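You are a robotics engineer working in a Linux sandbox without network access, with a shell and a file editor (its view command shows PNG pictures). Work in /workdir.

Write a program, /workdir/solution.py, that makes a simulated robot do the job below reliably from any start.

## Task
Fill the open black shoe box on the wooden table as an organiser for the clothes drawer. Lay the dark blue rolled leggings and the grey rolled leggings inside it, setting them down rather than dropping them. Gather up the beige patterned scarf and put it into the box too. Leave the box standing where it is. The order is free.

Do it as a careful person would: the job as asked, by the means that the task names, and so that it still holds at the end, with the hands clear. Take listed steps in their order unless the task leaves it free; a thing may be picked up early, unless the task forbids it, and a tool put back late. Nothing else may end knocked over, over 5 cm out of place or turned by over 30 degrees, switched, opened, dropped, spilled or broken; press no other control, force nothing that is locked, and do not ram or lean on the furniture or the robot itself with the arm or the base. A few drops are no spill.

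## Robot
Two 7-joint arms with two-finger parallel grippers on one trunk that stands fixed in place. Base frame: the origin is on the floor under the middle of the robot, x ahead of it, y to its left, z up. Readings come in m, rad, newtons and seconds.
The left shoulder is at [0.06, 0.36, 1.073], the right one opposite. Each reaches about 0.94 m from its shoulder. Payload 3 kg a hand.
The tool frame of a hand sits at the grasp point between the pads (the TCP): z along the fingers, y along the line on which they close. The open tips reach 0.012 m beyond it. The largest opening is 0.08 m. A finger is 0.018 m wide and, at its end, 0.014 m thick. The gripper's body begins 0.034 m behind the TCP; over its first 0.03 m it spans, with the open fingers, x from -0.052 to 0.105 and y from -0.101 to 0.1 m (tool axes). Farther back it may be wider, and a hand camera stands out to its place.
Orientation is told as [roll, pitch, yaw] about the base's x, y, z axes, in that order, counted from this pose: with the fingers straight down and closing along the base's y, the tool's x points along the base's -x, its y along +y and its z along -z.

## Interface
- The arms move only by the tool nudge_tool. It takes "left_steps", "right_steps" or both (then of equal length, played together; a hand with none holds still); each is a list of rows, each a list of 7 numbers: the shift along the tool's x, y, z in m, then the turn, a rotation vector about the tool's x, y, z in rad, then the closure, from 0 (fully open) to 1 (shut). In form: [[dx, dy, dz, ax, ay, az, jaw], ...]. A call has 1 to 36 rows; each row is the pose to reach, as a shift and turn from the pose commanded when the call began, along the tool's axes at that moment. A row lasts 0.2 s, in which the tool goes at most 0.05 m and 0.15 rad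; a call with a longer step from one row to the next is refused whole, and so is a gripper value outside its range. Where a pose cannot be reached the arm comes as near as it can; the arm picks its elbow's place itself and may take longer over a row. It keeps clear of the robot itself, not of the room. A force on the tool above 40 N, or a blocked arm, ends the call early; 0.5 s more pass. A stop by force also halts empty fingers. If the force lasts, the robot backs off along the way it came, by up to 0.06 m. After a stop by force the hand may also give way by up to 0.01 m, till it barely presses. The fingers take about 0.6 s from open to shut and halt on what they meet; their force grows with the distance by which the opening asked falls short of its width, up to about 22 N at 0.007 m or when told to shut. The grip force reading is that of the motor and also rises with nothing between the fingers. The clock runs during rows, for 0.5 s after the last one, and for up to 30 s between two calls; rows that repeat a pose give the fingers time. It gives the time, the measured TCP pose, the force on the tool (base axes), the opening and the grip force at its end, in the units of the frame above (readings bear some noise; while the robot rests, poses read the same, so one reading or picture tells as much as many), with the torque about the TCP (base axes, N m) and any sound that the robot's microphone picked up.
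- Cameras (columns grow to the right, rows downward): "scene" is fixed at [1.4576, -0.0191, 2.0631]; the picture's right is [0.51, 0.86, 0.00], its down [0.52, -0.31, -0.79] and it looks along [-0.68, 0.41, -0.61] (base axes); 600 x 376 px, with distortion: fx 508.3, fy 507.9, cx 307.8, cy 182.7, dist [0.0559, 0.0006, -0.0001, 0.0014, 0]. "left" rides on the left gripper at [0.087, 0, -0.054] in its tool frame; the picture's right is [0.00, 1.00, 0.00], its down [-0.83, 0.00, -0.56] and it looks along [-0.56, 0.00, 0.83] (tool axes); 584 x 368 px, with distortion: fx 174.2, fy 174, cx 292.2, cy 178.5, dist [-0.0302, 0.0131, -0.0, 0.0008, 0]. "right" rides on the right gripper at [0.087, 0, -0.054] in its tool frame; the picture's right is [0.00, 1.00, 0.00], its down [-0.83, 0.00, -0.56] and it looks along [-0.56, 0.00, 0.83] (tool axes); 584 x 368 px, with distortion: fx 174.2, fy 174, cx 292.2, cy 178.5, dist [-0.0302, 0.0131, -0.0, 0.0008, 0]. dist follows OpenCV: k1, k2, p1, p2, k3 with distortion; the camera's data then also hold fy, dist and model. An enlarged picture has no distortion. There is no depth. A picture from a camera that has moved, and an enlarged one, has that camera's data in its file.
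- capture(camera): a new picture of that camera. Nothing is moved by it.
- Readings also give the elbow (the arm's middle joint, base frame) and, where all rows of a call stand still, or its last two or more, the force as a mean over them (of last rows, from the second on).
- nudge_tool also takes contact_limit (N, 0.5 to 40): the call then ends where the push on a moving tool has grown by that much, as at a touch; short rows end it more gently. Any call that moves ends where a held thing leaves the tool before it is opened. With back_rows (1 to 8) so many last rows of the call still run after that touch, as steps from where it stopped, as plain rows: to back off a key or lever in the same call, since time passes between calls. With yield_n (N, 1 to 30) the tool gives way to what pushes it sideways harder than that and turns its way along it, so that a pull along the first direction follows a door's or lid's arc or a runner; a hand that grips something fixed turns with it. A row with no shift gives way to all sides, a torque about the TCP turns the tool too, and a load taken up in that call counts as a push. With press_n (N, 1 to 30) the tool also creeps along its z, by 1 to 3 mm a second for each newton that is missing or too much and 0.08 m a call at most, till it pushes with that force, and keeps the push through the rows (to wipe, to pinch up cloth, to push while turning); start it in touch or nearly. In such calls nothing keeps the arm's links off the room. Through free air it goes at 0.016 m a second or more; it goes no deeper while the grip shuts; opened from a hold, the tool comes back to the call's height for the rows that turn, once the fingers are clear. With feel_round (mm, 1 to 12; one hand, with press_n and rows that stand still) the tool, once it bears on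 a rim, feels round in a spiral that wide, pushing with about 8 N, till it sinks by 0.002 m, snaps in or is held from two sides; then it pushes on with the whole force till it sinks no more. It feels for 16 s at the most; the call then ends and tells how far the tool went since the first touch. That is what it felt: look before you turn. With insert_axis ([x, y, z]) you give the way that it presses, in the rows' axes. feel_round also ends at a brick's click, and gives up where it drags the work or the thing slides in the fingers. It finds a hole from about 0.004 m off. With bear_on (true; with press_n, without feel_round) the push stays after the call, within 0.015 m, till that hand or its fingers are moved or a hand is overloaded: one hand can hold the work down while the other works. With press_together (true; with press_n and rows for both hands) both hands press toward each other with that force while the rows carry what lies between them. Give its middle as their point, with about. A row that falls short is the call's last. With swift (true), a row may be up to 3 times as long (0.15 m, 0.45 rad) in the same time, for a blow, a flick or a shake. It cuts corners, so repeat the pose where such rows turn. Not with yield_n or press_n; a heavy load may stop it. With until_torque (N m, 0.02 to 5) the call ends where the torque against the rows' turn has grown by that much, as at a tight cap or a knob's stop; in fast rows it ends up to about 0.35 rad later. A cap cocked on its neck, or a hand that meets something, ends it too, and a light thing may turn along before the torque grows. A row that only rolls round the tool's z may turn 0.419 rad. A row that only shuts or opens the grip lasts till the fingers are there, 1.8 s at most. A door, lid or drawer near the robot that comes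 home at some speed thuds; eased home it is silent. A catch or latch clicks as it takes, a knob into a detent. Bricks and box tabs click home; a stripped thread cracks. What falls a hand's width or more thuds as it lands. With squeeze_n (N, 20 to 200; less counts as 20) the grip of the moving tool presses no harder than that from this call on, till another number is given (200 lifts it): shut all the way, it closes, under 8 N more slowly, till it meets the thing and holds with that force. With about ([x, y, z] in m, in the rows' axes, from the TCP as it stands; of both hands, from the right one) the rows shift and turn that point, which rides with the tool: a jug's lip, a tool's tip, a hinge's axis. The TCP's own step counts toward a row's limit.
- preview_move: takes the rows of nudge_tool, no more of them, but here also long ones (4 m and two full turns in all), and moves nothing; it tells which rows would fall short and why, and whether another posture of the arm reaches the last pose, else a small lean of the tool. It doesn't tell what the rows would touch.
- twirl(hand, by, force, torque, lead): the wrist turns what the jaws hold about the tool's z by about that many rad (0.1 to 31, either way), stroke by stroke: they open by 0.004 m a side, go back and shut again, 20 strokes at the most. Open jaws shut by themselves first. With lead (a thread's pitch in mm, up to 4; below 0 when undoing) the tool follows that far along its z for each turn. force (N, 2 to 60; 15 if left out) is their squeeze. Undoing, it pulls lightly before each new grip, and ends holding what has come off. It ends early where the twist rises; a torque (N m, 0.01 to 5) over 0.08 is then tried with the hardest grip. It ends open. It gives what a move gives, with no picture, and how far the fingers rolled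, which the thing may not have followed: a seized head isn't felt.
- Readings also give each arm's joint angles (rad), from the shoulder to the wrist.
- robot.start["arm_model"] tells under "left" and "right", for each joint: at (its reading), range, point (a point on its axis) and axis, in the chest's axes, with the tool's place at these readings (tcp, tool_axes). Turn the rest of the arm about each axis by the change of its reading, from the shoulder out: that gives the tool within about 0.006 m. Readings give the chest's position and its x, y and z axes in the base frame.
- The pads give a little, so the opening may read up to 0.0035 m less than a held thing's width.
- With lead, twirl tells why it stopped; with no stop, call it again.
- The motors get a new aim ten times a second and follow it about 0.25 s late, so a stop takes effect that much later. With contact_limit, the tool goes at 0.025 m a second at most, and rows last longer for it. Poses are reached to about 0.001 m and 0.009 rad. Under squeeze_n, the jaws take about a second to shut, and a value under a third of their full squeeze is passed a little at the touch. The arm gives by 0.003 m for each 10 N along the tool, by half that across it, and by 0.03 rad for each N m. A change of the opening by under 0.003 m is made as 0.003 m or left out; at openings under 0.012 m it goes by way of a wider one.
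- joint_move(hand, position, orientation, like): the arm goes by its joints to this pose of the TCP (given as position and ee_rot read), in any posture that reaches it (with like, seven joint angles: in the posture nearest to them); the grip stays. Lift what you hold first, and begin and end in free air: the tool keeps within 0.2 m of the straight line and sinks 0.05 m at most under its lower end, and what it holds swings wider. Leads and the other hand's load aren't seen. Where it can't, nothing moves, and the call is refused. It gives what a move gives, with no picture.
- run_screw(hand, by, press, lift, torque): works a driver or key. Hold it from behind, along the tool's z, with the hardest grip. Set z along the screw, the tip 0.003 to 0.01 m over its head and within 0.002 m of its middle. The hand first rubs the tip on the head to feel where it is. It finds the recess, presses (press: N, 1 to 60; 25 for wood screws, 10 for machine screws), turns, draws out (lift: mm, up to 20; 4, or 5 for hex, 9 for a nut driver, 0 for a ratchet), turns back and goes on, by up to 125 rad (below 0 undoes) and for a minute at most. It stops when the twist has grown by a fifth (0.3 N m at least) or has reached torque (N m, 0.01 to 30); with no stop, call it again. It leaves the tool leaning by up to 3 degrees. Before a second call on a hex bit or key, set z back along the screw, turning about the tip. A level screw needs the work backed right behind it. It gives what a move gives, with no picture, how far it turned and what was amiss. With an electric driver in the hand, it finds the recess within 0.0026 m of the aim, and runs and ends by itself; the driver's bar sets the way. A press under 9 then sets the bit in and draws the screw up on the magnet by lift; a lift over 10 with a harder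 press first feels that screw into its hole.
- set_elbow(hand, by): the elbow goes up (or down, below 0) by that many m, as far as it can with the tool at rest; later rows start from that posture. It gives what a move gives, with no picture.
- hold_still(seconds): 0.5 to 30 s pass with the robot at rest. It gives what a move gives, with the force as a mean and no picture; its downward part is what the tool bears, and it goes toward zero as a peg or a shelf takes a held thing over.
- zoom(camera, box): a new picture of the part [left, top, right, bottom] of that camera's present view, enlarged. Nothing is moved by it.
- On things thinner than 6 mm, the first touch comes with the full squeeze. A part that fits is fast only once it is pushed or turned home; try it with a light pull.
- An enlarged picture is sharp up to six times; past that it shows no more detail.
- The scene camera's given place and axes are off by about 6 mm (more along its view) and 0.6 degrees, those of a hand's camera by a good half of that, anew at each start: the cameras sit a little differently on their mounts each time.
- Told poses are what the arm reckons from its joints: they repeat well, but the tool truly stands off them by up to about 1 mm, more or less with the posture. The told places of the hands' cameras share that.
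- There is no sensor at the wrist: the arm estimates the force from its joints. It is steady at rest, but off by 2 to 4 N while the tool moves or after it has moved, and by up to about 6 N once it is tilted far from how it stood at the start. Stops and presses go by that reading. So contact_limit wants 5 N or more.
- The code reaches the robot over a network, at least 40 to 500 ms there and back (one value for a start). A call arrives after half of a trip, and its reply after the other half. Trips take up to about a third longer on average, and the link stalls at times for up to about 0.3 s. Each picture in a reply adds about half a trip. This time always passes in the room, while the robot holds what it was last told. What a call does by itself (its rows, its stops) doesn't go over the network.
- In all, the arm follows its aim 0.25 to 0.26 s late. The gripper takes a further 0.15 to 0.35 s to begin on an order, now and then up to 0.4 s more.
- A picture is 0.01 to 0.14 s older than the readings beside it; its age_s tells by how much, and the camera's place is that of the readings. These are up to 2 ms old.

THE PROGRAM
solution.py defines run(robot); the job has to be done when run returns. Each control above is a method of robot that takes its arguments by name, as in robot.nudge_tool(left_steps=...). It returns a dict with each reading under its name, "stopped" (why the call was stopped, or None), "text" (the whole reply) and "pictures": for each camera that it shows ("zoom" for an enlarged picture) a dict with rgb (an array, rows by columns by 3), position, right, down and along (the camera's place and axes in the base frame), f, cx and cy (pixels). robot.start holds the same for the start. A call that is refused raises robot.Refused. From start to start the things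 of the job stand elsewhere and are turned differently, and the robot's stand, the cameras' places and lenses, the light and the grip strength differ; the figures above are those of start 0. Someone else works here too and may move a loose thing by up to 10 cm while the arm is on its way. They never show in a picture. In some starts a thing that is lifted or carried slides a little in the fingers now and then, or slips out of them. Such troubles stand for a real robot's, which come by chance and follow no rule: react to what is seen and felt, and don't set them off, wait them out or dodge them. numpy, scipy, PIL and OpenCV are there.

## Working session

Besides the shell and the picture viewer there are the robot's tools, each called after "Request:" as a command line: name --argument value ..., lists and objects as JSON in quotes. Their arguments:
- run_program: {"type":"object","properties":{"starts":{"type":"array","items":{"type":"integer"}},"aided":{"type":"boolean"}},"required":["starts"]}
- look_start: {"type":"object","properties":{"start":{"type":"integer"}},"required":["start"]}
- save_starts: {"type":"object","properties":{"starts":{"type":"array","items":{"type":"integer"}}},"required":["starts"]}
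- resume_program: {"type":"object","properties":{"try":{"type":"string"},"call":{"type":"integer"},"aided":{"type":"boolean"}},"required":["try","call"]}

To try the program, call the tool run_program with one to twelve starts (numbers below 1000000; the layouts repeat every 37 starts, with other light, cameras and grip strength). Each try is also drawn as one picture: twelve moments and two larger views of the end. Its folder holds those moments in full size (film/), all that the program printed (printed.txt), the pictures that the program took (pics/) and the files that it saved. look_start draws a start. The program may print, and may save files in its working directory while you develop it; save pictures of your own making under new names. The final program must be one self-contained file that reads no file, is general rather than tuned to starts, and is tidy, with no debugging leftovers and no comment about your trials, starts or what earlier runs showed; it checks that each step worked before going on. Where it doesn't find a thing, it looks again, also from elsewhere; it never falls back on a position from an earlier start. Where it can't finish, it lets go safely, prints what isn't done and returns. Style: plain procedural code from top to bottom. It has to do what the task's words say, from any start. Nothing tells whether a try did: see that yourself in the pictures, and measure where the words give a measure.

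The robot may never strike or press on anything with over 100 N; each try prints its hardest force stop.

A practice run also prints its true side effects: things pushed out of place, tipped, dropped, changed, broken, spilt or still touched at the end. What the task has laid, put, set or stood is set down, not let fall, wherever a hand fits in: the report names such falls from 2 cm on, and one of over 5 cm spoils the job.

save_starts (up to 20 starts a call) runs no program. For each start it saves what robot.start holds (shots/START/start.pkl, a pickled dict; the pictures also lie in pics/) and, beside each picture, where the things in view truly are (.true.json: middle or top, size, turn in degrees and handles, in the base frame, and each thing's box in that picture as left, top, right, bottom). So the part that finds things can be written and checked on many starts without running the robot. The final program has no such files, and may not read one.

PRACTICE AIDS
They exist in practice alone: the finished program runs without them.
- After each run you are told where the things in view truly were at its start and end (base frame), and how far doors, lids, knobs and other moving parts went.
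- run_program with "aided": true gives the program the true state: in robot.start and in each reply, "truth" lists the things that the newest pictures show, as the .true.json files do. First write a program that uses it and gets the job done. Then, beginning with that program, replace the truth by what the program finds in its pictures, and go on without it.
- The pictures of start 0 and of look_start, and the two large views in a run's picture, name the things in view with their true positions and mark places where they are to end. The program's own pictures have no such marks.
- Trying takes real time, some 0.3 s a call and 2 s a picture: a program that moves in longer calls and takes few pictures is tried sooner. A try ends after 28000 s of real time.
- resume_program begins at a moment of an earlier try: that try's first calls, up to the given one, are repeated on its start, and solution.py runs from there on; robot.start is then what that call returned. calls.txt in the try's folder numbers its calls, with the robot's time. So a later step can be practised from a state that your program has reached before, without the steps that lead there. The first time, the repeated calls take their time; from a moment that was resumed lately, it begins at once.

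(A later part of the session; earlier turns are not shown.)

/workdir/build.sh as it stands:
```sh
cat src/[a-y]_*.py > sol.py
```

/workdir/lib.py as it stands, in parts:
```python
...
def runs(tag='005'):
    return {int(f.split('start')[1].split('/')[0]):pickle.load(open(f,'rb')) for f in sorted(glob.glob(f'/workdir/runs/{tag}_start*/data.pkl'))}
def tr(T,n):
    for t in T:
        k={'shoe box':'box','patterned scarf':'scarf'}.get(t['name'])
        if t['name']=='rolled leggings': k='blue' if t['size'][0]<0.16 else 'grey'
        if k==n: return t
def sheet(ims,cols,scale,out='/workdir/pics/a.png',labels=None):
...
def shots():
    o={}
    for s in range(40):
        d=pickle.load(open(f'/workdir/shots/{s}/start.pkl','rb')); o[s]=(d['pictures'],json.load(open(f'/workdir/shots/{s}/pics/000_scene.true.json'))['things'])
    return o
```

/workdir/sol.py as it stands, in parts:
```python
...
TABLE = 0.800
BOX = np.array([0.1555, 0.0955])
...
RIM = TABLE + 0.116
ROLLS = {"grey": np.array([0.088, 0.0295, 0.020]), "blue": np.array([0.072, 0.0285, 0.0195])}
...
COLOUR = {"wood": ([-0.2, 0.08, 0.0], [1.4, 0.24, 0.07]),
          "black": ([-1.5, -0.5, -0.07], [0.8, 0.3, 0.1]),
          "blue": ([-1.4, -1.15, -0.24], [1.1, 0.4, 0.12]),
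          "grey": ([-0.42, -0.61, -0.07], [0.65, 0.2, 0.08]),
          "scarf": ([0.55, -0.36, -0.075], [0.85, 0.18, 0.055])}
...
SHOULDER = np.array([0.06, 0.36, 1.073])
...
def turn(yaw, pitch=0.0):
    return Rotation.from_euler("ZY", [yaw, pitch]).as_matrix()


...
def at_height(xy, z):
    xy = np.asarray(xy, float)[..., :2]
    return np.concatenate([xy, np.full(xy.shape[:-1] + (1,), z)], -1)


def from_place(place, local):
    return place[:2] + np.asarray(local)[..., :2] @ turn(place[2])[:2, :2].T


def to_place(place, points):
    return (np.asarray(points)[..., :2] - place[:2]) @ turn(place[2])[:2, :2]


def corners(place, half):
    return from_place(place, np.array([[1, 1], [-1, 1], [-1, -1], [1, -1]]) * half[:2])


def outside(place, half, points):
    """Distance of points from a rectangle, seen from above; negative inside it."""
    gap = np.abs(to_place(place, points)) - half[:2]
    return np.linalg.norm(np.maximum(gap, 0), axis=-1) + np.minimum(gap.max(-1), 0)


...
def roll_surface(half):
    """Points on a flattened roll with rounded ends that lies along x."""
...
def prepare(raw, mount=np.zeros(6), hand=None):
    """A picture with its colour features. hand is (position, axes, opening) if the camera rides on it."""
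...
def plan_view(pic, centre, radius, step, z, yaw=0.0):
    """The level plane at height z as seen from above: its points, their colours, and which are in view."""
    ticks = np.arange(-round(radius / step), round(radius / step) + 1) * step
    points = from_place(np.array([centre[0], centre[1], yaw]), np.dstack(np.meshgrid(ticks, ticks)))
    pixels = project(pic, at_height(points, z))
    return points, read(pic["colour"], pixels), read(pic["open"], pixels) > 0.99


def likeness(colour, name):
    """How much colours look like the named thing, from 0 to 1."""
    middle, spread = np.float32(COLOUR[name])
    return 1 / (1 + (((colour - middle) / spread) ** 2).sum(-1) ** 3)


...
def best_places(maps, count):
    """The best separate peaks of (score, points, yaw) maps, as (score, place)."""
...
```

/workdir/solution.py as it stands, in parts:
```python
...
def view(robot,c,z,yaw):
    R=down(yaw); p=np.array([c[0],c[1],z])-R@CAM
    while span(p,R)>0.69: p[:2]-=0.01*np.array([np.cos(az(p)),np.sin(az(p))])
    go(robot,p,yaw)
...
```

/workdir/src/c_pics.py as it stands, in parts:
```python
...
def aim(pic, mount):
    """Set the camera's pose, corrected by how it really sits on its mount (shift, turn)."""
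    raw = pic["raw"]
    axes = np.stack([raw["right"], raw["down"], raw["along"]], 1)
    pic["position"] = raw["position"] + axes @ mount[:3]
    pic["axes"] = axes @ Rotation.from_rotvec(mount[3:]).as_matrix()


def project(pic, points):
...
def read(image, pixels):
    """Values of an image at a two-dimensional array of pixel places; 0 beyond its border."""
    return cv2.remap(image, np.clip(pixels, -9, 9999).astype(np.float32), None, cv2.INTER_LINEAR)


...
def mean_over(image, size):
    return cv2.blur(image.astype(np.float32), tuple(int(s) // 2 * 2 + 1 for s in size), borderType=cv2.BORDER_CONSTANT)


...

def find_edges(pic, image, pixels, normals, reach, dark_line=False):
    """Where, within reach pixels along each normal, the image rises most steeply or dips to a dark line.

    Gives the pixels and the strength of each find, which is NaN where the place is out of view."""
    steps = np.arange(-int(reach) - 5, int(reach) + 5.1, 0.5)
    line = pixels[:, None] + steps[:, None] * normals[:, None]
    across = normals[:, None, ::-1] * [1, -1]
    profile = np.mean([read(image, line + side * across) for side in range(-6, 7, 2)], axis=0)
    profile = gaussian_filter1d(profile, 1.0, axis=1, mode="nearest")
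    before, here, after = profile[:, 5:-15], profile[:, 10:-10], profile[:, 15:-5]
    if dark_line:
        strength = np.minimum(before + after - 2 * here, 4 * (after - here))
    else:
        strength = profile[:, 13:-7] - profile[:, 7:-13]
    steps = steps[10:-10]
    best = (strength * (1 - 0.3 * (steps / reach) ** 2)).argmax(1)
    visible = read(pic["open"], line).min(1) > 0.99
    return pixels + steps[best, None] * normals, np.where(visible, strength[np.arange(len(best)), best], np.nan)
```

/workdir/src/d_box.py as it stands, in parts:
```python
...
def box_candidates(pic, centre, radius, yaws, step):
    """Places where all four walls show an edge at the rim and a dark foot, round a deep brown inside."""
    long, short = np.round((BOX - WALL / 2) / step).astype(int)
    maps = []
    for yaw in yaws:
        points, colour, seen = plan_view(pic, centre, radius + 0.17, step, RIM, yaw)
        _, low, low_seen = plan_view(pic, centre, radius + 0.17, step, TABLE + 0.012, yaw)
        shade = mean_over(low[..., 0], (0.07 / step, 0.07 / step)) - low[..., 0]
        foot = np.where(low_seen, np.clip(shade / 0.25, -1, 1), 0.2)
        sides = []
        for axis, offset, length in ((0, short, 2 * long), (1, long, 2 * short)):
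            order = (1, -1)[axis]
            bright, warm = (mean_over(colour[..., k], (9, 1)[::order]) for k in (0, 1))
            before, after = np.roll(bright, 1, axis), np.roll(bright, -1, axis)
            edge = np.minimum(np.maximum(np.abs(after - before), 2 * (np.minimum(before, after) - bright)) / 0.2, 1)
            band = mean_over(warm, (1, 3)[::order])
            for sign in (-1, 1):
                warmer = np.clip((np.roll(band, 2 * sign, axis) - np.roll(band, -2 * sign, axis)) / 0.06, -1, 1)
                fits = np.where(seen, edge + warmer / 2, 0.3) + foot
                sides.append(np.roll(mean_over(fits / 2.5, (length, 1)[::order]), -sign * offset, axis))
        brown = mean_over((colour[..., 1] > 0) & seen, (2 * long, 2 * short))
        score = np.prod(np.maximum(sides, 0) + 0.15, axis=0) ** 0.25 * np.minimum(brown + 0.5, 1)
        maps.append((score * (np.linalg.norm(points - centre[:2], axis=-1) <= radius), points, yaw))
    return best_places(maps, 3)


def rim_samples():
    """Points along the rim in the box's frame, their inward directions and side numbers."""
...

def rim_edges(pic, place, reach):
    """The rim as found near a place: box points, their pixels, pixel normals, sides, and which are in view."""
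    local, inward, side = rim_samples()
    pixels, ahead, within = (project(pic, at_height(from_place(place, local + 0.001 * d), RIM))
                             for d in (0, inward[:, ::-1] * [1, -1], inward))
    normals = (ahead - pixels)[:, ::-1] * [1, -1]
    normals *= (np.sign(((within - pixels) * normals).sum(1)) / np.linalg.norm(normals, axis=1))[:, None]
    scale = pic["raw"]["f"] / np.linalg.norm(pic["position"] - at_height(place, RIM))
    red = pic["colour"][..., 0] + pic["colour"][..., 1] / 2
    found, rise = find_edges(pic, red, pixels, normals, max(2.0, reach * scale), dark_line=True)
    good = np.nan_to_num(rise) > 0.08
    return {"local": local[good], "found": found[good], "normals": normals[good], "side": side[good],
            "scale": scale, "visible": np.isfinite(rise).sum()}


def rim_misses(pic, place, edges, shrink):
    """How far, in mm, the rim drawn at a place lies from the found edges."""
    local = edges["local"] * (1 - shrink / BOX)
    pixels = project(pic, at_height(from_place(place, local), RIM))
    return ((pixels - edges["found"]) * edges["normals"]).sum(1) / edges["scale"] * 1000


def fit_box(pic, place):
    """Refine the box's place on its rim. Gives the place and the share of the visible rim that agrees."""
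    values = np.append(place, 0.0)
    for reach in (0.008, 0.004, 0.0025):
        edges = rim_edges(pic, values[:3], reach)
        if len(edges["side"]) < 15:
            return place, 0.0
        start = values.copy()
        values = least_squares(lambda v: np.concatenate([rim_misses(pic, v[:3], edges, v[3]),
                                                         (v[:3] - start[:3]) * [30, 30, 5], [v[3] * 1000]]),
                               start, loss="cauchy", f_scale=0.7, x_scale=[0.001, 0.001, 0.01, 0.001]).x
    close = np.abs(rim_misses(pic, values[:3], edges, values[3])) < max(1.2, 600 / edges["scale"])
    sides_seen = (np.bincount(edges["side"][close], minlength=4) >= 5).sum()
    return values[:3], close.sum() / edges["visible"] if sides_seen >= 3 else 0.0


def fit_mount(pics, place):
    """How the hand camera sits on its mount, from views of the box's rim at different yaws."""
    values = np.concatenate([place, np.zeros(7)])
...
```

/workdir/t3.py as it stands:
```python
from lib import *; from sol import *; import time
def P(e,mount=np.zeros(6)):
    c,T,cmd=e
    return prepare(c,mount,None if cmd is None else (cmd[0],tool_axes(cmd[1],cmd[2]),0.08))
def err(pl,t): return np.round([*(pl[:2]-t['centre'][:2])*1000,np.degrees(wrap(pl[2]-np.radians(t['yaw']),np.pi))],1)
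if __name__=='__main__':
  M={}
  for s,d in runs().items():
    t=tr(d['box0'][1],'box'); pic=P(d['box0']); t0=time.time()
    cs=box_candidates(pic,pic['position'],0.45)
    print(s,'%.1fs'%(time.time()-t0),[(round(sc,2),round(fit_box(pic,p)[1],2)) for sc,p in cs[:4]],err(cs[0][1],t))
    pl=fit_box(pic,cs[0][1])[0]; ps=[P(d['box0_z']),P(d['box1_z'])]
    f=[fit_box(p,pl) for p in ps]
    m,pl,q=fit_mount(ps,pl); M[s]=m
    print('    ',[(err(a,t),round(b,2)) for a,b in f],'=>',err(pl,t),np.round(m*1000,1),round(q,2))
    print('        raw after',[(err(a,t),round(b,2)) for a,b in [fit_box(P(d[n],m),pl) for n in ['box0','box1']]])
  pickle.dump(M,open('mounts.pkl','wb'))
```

View /workdir/pics/a.png

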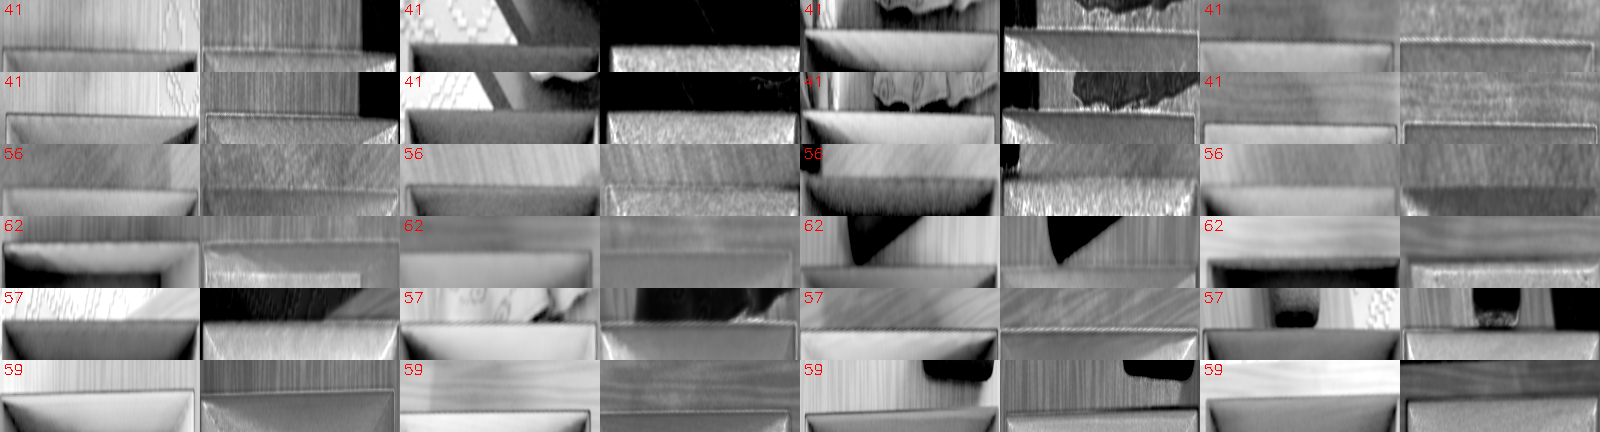

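```bash
cd /workdir; python3 - <<'E'
p='src/c_pics.py'; s=open(p).read()
s=s[:s.index('def find_edges')]+'''def profiles(pic, image, pixels, normals, reach):
    """The image along each normal, to reach pixels either way and five more; NaN where that is out of view."""
    steps = np.arange(-int(reach) - 5, int(reach) + 5.1, 0.5)
    line = pixels[:, None] + steps[:, None] * normals[:, None]
    across = normals[:, None, ::-1] * [1, -1]
    profile = np.mean([read(image, line + side * across) for side in range(-6, 7, 2)], axis=0)
    profile[read(pic["open"], line[:, 6:-6]).min(1) < 0.99] = np.nan
    return gaussian_filter1d(profile, 1.0, axis=1, mode="nearest")


def strongest(strength, pixels, normals):
    """The pixel at which each profile's strength peaks, near ones preferred, and that strength."""
    steps = (np.arange(strength.shape[1]) - strength.shape[1] // 2) / 2
    best = np.nan_to_num(strength * (1 - 0.3 * (steps / steps[-1]) ** 2)).argmax(1)
    return pixels + steps[best, None] * normals, strength[np.arange(len(best)), best]
'''
open(p,'w').write(s)
p='src/d_box.py'; s=open(p).read()
s=s.replace('''                fits = np.where(seen, edge + warmer / 2, 0.3) + foot
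                sides.append(np.roll(mean_over(fits / 2.5, (length, 1)[::order]), -sign * offset, axis))
''','''                fits = mean_over(np.where(seen, edge + warmer / 2, 0.3) + foot, (length, 1)[::order]) / 2.5
                fits = maximum_filter(fits, (1 + 2 * int(0.003 / step + 0.01), 1)[::order])
                sides.append(np.roll(fits, -sign * offset, axis))
''')
a=s.index('def rim_edges')
s=s[:a]+'''def rim_edges(pic, place, reach):
    """The rim's dark line as found within reach of where it would be with the box at this place."""
    local, inward, side = rim_samples()
    pixels, ahead, within = (project(pic, at_height(from_place(place, local + 0.001 * d), RIM))
                             for d in (0, inward[:, ::-1] * [1, -1], inward))
    normals = (ahead - pixels)[:, ::-1] * [1, -1]
    normals *= (np.sign(((within - pixels) * normals).sum(1)) / np.linalg.norm(normals, axis=1))[:, None]
    scale = pic["raw"]["f"] / np.linalg.norm(pic["position"] - at_height(place, RIM))
    red = profiles(pic, pic["colour"][..., 0] + pic["colour"][..., 1] / 2, pixels, normals, max(2, reach * scale))
    before, here, after = red[:, 5:-15], red[:, 10:-10], red[:, 15:-5]
    dip = before + after - 2 * here
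    wall_shows = ((to_place(place, pic["position"]) - local) * inward).sum(1) < -0.005
    found, strength = strongest(np.where(wall_shows[:, None], np.minimum(dip, 4 * (after - here)), dip), pixels, normals)
    good = np.nan_to_num(strength) > 0.08
    return {"local": local[good], "found": found[good], "normals": normals[good], "side": side[good],
            "scale": scale, "visible": np.isfinite(strength).sum()}


def rim_misses(pic, place, edges, rise=0.0):
    """How far, in mm, the rim drawn at a place lies from the found edges."""
    pixels = project(pic, at_height(from_place(place, edges["local"]), RIM + rise))
    return ((pixels - edges["found"]) * edges["normals"]).sum(1) / edges["scale"] * 1000


def fit_box(pic, place):
    """Refine the box's place on its rim. Gives the place and the share of the visible rim that agrees."""
    values = np.append(place, 0.0)
    for reach in (0.008, 0.005, 0.003):
        edges = rim_edges(pic, values[:3], reach + abs(values[3]) / 2)
        if len(edges["side"]) < 15:
            return place, 0.0

        def misses(v):
            return np.concatenate([rim_misses(pic, v[:3], edges, v[3]), (v[:3] - place) * [30, 30, 5], [v[3] * 150]])

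        for loss in ("soft_l1", "cauchy"):
            values = least_squares(misses, values, loss=loss, f_scale=0.7, x_scale=[0.001, 0.001, 0.01, 0.003]).x
    close = np.abs(rim_misses(pic, values[:3], edges, values[3])) < max(1.2, 600 / edges["scale"])
    sides_seen = (np.bincount(edges["side"][close], minlength=4) >= 5).sum()
    return values[:3], close.sum() / edges["visible"] if sides_seen >= 3 else 0.0


def fit_mount(pics, places):
    """How the hand camera sits on its mount, from views of the rim at different yaws.

    Gives the mount's shift and turn, the box's place and the median miss in mm."""
    edges = [rim_edges(pic, place, 0.005) for pic, place in zip(pics, places)]
    values = np.concatenate([places[0], np.zeros(6)])

    def misses(v):
        for pic in pics:
            aim(pic, v[3:])
        return np.concatenate([rim_misses(pic, v[:3], found) for pic, found in zip(pics, edges)]
                              + [v[3:] / [0.004, 0.004, 0.006, 0.004, 0.004, 0.004]])

    for loss in ("soft_l1", "cauchy"):
        values = least_squares(misses, values, loss=loss, f_scale=0.7, x_scale=0.001).x
    return values[3:], values[:3], np.median(np.abs(misses(values)))
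'''
open(p,'w').write(s)
E
sh build.sh; cat > t4.py <<'E'
from t3 import *
M={}
for s,d in runs().items():
    t=tr(d['box0'][1],'box'); pic=P(d['box0'])
    cs=box_candidates(pic,pic['position'],0.45,np.radians(np.arange(0,180,3)),0.004)
    pl=cs[0][1]; ps=[P(d['box0_z']),P(d['box1_z'])]
    c2=[box_candidates(p,pl,0.08,pl[2]+np.radians(np.arange(-9,9.1,1)),0.0015) for p in ps]
    f=[fit_box(p,c[0][1]) for p,c in zip(ps,c2)]
    m,pl,q=fit_mount(ps,[a for a,b in f]); M[s]=m
    print(s,[[round(sc,2) for sc,p in c[:2]] for c in c2],[(err(a,t),round(b,2)) for a,b in f],'=>',err(pl,t),np.round(m*1000,1),round(q,2))
pickle.dump(M,open('mounts.pkl','wb'))
E
python3 t4.py | sed 's/np.float64//g; s/array//g; s/[()]//g'
```

```text
41 [[0.8, 0.57], [0.79, 0.6]] [[ 4.7, -3.3,  0.4], 0.85, [-1.3, -3.8,  0.4], 0.83] => [ 1.2 -0.9  0.4] [ 3.6  3.3 -6.1  2.   1.2  0.3] 0.26
48 [[0.91, 0.57], [0.9, 0.7]] [[10.2, -5.7,  0.4], 0.99, [-5.7, -6.6,  0.5], 0.99] => [1.6 0.4 0.5] [ 8.5  4.3  4.6 11.5  4.2  0.3] 0.25
49 [[0.98, 0.57], [0.99, 0.72]] [[-2.5,  1.3, -0.4], 1.0, [ 1.2,  2.1, -0.3], 1.0] => [ 0.1 -0.7 -0.3] [-2.3  3.6 -4.4  6.1 -1.7 -0.3] 0.09
50 [[1.01, 0.61], [1.03, 0.73]] [[-3.3, -1.9,  0.9], 1.0, [-2.6,  2. ,  0.9], 1.0] => [-1.  -0.2  0.9] [-0.9  3.  -2.8 -0.9  0.3  0.1] 0.17
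52 [[1.02, 0.59], [0.98, 0.6]] [[-1.8, -2.3,  0.2], 1.0, [-3.1,  2.5,  0.2], 0.92] => [-0.2  0.5  0.2] [ 0.2  3.4  3.5  1.9 -0.1 -0. ] 0.18
56 [[0.8, 0.48], [0.79, 0.53]] [[-0.7, -1.5,  0.1], 0.9, [ 0.7, -1.6,  0.4], 0.94] => [ 1.1 -2.   0.2] [ 3.   4.6 -4.7  6.5 -9.3 -0.5] 0.23
57 [[1.02, 0.56], [1.03, 0.58]] [[ 2.2,  0.9, -0. ], 1.0, [ 0.9, -2.5,  0.1], 0.88] => [ 0.3 -0.1 -0. ] [ 2.9 -1.3 -2.4  0.6 -4.6 -0.3] 0.15
59 [[0.9, 0.57], [0.92, 0.62]] [[ 5.8, -0.6, -0.7], 1.0, [ 1.1, -5.8, -0.6], 1.0] => [ 0.7 -1.6 -0.5] [ 0.5  1.5 -8.3  7.7  5.3  0.2] 0.16
62 [[0.88, 0.5], [0.92, 0.61]] [[ 7.2, -2.1, -0.2], 0.95, [-1.2, -5.8, -0.1], 0.97] => [ 1.3  0.  -0.2] [ 6.8  1.  -3.9  3.  -1.4 -0.4] 0.21
65 [[0.93, 0.56], [0.93, 0.65]] [[ 1. ,  3.6, -0.2], 0.94, [ 4.2,  0.4, -0.2], 0.94] => [ 1.   0.6 -0.2] [-2.  -2.9  2.2  0.2 -0.2  0.1] 0.15
70 [[0.93, 0.62], [0.96, 0.61]] [[-3.4,  0.9,  0.4], 0.94, [0.5, 3.7, 0.5], 1.0] => [-0.1  0.5  0.5] [-2.6  2.  -1.1  0.7 -0.9 -0.2] 0.17
74 [[0.94, 0.53], [0.92, 0.55]] [[-2.5,  0.3, -0.4], 1.0, [-0.3,  3.8, -0.4], 1.0] => [ 0.9  1.  -0.4] [-0.6  1.6  5.4  1.5 -3.9 -0.4] 0.2
```

```bash
cd /workdir; cat > src/e_things.py <<'E'


# ---------------------------------------------------------------- finding the rolls and the scarf

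def behind_box(pic, box, points, z):
    """Which points of a level plane the box covers in this picture."""
    eye = pic["position"]
    rim = eye[:2] + (corners(box, BOX + 0.006) - eye[:2]) * (eye[2] - z) / (eye[2] - RIM)
    return within_hull(np.vstack([rim, corners(box, BOX)]), points)


def within_hull(outline, points, margin=0.0):
    hull = cv2.convexHull(np.float32(outline))[:, 0]
    edges = np.roll(hull, -1, axis=0) - hull
    inside = np.ones(points.shape[:-1], bool)
    for corner, edge in zip(hull, edges):
        inside &= (points[..., :2] - corner) @ [-edge[1], edge[0]] >= margin * np.linalg.norm(edge)
    return inside


def blobs(mask, step, least_area):
    """The connected parts of a mask, largest first."""
    count, labels, stats, _ = cv2.connectedComponentsWithStats(mask.astype(np.uint8))
    order = sorted(range(1, count), key=lambda k: -stats[k, cv2.CC_STAT_AREA])
    return [labels == k for k in order if stats[k, cv2.CC_STAT_AREA] * step ** 2 >= least_area]


def table_outline(pic, step=0.008):
    """Corner points of the wooden top, as far as this picture shows it near the arm; None if it shows none."""
    points, colour, seen = plan_view(pic, SHOULDER, 1.1, step, TABLE)
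    colour = cv2.GaussianBlur(colour, (0, 0), 1.0)
    wood = (likeness(colour, "wood") > 0.5) & (colour[..., 2] > -0.03) & seen
    parts = blobs(mean_over(wood, (5, 5)) > 0.95, step, 0.03)
    return cv2.convexHull(np.float32(points[parts[0]]))[:, 0] if parts else None


def roll_candidates(pic, name, centre, radius, box, step=0.005):
    """Places where a patch of the roll's colour and size lies amid wood or cardboard."""
    length, width = 2 * ROLLS[name][:2] / step
    z = TABLE + ROLLS[name][2]
    maps = []
    for yaw in np.radians(np.arange(0, 180, 10)):
        points, colour, seen = plan_view(pic, centre, radius + 0.12, step, z, yaw)
        if outside(box, BOX, pic["position"]) > 0:
            seen &= ~behind_box(pic, box, points, z)
        own, brown = likeness(colour, name) * seen, (colour[..., 1] > -0.25) * seen
        core, near, far = (length - 3, width - 3), (length + 4, width + 4), (length + 12, width + 12)
        ring = [(mean_over(layer, far) * np.prod(far) - mean_over(layer, near) * np.prod(near))
                / (np.prod(far) - np.prod(near)) for layer in (own, brown)]
        score = (mean_over(own, core) - ring[0]) * np.clip(ring[1] / 0.4, 0, 1)
        maps.append((score * (np.linalg.norm(points - centre[:2], axis=-1) <= radius), points, yaw))
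    return [(score, place) for score, place in best_places(maps, 3) if score > 0.3]


def roll_points(local, pose):
    """Points of a roll whose pose is [x, y, z, yaw, pitch]."""
    return pose[:3] + local @ turn(pose[3], pose[4]).T


def roll_edges(pic, name, pose, reach):
    """The roll's outline as found within reach of where it would be at this pose."""
    surface = roll_surface(ROLLS[name])
    flat = project(pic, roll_points(surface, pose))
    hull = cv2.convexHull(np.float32(flat), returnPoints=False)[:, 0]
    hull = np.append(hull, hull[0])
    run = np.concatenate([[0], np.cumsum(np.linalg.norm(np.diff(flat[hull], axis=0), axis=1))])
    local = np.stack([np.interp(np.linspace(0, run[-1], 90, endpoint=False), run, column)
                      for column in surface[hull].T], 1)
    pixels = project(pic, roll_points(local, pose))
    normals = (np.roll(pixels, -1, 0) - np.roll(pixels, 1, 0))[:, ::-1] * [1, -1]
    normals *= (np.sign(((pixels - pixels.mean(0)) * normals).sum(1)) / np.linalg.norm(normals, axis=1))[:, None]
    scale = pic["raw"]["f"] / np.linalg.norm(pic["position"] - pose[:3])
    warm = profiles(pic, pic["colour"][..., 1], pixels, normals, max(2, reach * scale))
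    inner, outer = warm[:, 6:-14], warm[:, 14:-6]
    own = inner < COLOUR[name][0][1] + 0.45
    found, strength = strongest((outer - inner) * np.where(own, 1, 0.3), pixels, normals)
    good = np.nan_to_num(strength) > 0.1
    return {"local": local[good], "found": found[good], "normals": normals[good], "scale": scale,
            "visible": np.isfinite(strength).sum()}


def fit_roll(pic, name, pose, slack):
    """Refine a roll's pose on its outline; slack tells how far each number may be off.

    Gives the pose and the share of the visible outline that agrees."""
    start = np.array(pose, float)
    pose = start.copy()
    for reach in (0.016, 0.010, 0.006, 0.004):
        edges = roll_edges(pic, name, pose, reach)
        if len(edges["local"]) < 20:
            return start, 0.0

        def misses(v):
            pixels = project(pic, roll_points(edges["local"], v))
            return np.concatenate([((pixels - edges["found"]) * edges["normals"]).sum(1) / edges["scale"] * 1000,
                                   (v - start) / slack])

        pose = least_squares(misses, pose, loss="soft_l1", f_scale=0.7, x_scale=slack).x
    return pose, (np.abs(misses(pose)[:-5]) < 2.5).sum() / edges["visible"]


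def scarf_patches(pic, centre, radius, z, step=0.003):
    """Patches of the scarf's colour on a level plane, largest first, as (points, brightness, mask)."""
    points, colour, seen = plan_view(pic, centre, radius, step, z)
    smooth = cv2.GaussianBlur(colour, (0, 0), 1.2)
    cloth = (likeness(smooth, "scarf") > 0.4) & seen
    cloth = cv2.morphologyEx(np.uint8(cloth), cv2.MORPH_OPEN, np.ones((4, 4), np.uint8))
    cloth = cv2.morphologyEx(cloth, cv2.MORPH_CLOSE, np.ones((9, 9), np.uint8))
    return points, colour, cloth > 0
E
sh build.sh; cat > t6.py <<'E'
from t3 import *
R=runs(); M=pickle.load(open('mounts.pkl','rb')); ims=[];lab=[]
def plc(t): return np.array([*t['centre'][:2],np.radians(t['yaw'])])
for s,d in R.items():
    T=d['scene'][1]; box=plc(tr(T,'box')); o=[]
    for n in ['blue','grey']:
        t=tr(T,n); cs=roll_candidates(P(d['box0'],M[s]),n,np.array([0.25,0.85]),0.7,box)
        o+=[n,[round(a,2) for a,b in cs],err(cs[0][1],t)[:2].round() if cs else None]
        pic=P(d[n+'_z'],M[s]); cs=roll_candidates(pic,n,np.array(t['centre']),0.15,box); p=cs[0][1]
        pose,q=fit_roll(pic,n,[p[0],p[1],TABLE+ROLLS[n][2],p[2],0],np.array([.03,.03,1e-4,.3,1e-3]))
        pose2,q2=fit_roll(pic,n,pose,np.array([.03,.03,.03,.3,.3]))
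        o+=[round(cs[0][0],2),err(pose[[0,1,3]],t),round(q,2),'free',round(pose2[2],3),round(np.degrees(pose2[4]))]
    print(s,*o)
    pic=P(d['box0'],M[s]); pts,col,cl=scarf_patches(pic,np.array([0.35,0.75]),0.6,0.81); tb=table_outline(pic)
    im=read(pic['raw']['rgb'],project(pic,at_height(pts,0.81))).copy(); im[cl]=im[cl]//2+np.uint8([0,120,0]); im[~within_hull(tb,pts)]//=2
    ims.append(im); lab.append(s)
sheet(ims,4,0.85,labels=lab)
o=[]
for s,(p,T) in shots().items():
    box=plc(tr(T,'box')); pic=prepare(p['scene']); x=f'{s}:'
    for n in ['blue','grey']:
        cs=roll_candidates(pic,n,np.array([0.25,0.85]),0.7,box); x+=' %.2f/%d'%(cs[0][0],np.hypot(*err(cs[0][1],tr(T,n))[:2])) if cs else ' -'
    o.append(x)
print(' | '.join(o))
E
python3 t6.py | sed 's/np.float64//g; s/array//g; s/[()]//g'
```

```text
41 blue [0.93, 0.64, 0.57] [-3.  1.] 0.96 [ 1.5 -0.1  0.5] 0.99 free 0.816 0 grey [0.94, 0.56, 0.47] [-1. -8.] 1.0 [-0.2  0.4  0.5] 1.0 free 0.821 3
48 blue [0.95, 0.68, 0.6] [-4. -1.] 0.99 [ 1.5  2.1 -0.3] 1.0 free 0.82 -1 grey [0.98, 0.86, 0.55] [-4. -3.] 1.0 [-1.3  3.7  0.4] 1.0 free 0.822 2
49 blue [1.0, 0.68, 0.66] [-5. -3.] 1.0 [-0.5 -0.  -0.2] 1.0 free 0.82 -1 grey [0.7, 0.56, 0.49] [-0. -2.] 1.01 [ 1.6  0.2 -0.6] 1.0 free 0.824 3
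50 blue [0.99, 0.73, 0.61] [-2.  0.] 1.0 [ 1.  -0.9  0.5] 1.0 free 0.82 0 grey [1.0, 0.54, 0.44] [-11.   0.] 1.02 [-0.   1.4  0. ] 1.0 free 0.825 2
52 blue [0.99, 0.65, 0.64] [1. 4.] 1.0 [-0.8  0.1 -0.5] 1.0 free 0.82 -2 grey [0.98, 0.54, 0.48] [-4.  2.] 1.01 [-1.   0.9  0.2] 1.0 free 0.824 2
56 blue [0.89, 0.63, 0.56] [-2. -3.] 0.97 [1.8 0.1 0.2] 1.0 free 0.817 -1 grey [0.93, 0.52, 0.48] [-6. -4.] 1.01 [2.  0.1 0.1] 1.0 free 0.822 2
57 blue [0.97, 0.65, 0.63] [ 2. -2.] 1.0 [ 1.4  0.9 -0.3] 1.0 free 0.819 -1 grey [0.97, 0.86, 0.54] [-6.  6.] 1.0 [ 0.2 -0.1  0.1] 1.0 free 0.822 2
59 blue [0.98, 0.67, 0.61] [-1. -2.] 1.0 [ 1.1 -0.7 -0.4] 1.0 free 0.819 0 grey [1.01, 0.84, 0.58] [-6. -2.] 1.01 [ 0.1 -1.3 -0.2] 1.0 free 0.822 2
62 blue [0.98, 0.67, 0.62] [ 2. -1.] 1.0 [1.2 1.7 0.1] 1.0 free 0.818 0 grey [0.98, 0.53, 0.47] [-3. -2.] 1.0 [-0.2  0.7  0.5] 1.0 free 0.821 -2
65 blue [0.85, 0.58, 0.54] [-2. -1.] 0.99 [-0.4  0.3 -0.4] 1.0 free 0.82 0 grey [1.0, 0.78, 0.58] [-4.  2.] 1.0 [-0.6  0.4 -0.1] 1.0 free 0.823 1
70 blue [0.96, 0.65, 0.6] [-2.  2.] 1.0 [ 0.7  0.  -0.2] 1.0 free 0.818 -2 grey [0.99, 0.57, 0.52] [-8.  4.] 1.01 [ 0.7  0.6 -0.2] 1.0 free 0.826 3
74 blue [0.95, 0.67, 0.58] [-1. -4.] 1.0 [ 0.7  1.  -0.3] 1.0 free 0.822 0 grey [1.01, 0.54, 0.52] [-4.  5.] 1.01 [ 0.5  1.  -0.6] 1.0 free 0.823 -3
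0: 0.89/16 0.96/11 | 1: 0.96/21 1.01/18 | 2: 0.88/9 0.96/7 | 3: 0.91/4 0.99/2 | 4: 1.00/39 1.01/36 | 5: 0.98/9 1.01/12 | 6: 0.95/14 0.97/11 | 7: 0.73/13 1.00/17 | 8: 0.95/8 0.99/8 | 9: - 0.81/63 | 10: 0.85/20 0.98/20 | 11: - 0.84/499 | 12: 0.91/7 0.92/19 | 13: 0.96/10 1.00/9 | 14: 0.91/20 1.01/16 | 15: 1.00/31 1.01/22 | 16: 0.96/17 1.00/23 | 17: 0.61/34 0.96/41 | 18: 0.99/17 1.01/13 | 19: 0.95/28 0.96/30 | 20: 0.95/22 0.99/21 | 21: 0.84/13 1.00/10 | 22: 0.99/12 1.01/14 | 23: 1.00/31 0.97/37 | 24: 0.96/23 1.01/17 | 25: 0.93/14 0.99/13 | 26: 0.97/8 1.01/12 | 27: 1.00/12 1.01/10 | 28: 0.95/29 0.99/31 | 29: 0.96/16 1.00/12 | 30: 0.99/19 1.01/12 | 31: 0.93/63 0.64/604 | 32: 0.31/86 0.91/31 | 33: 0.53/3 - | 34: 0.88/11 0.98/13 | 35: 0.95/18 1.01/24 | 36: 0.99/28 0.98/31 | 37: 0.95/3 1.01/5 | 38: 1.00/14 0.96/13 | 39: 0.62/23 0.97/21
```

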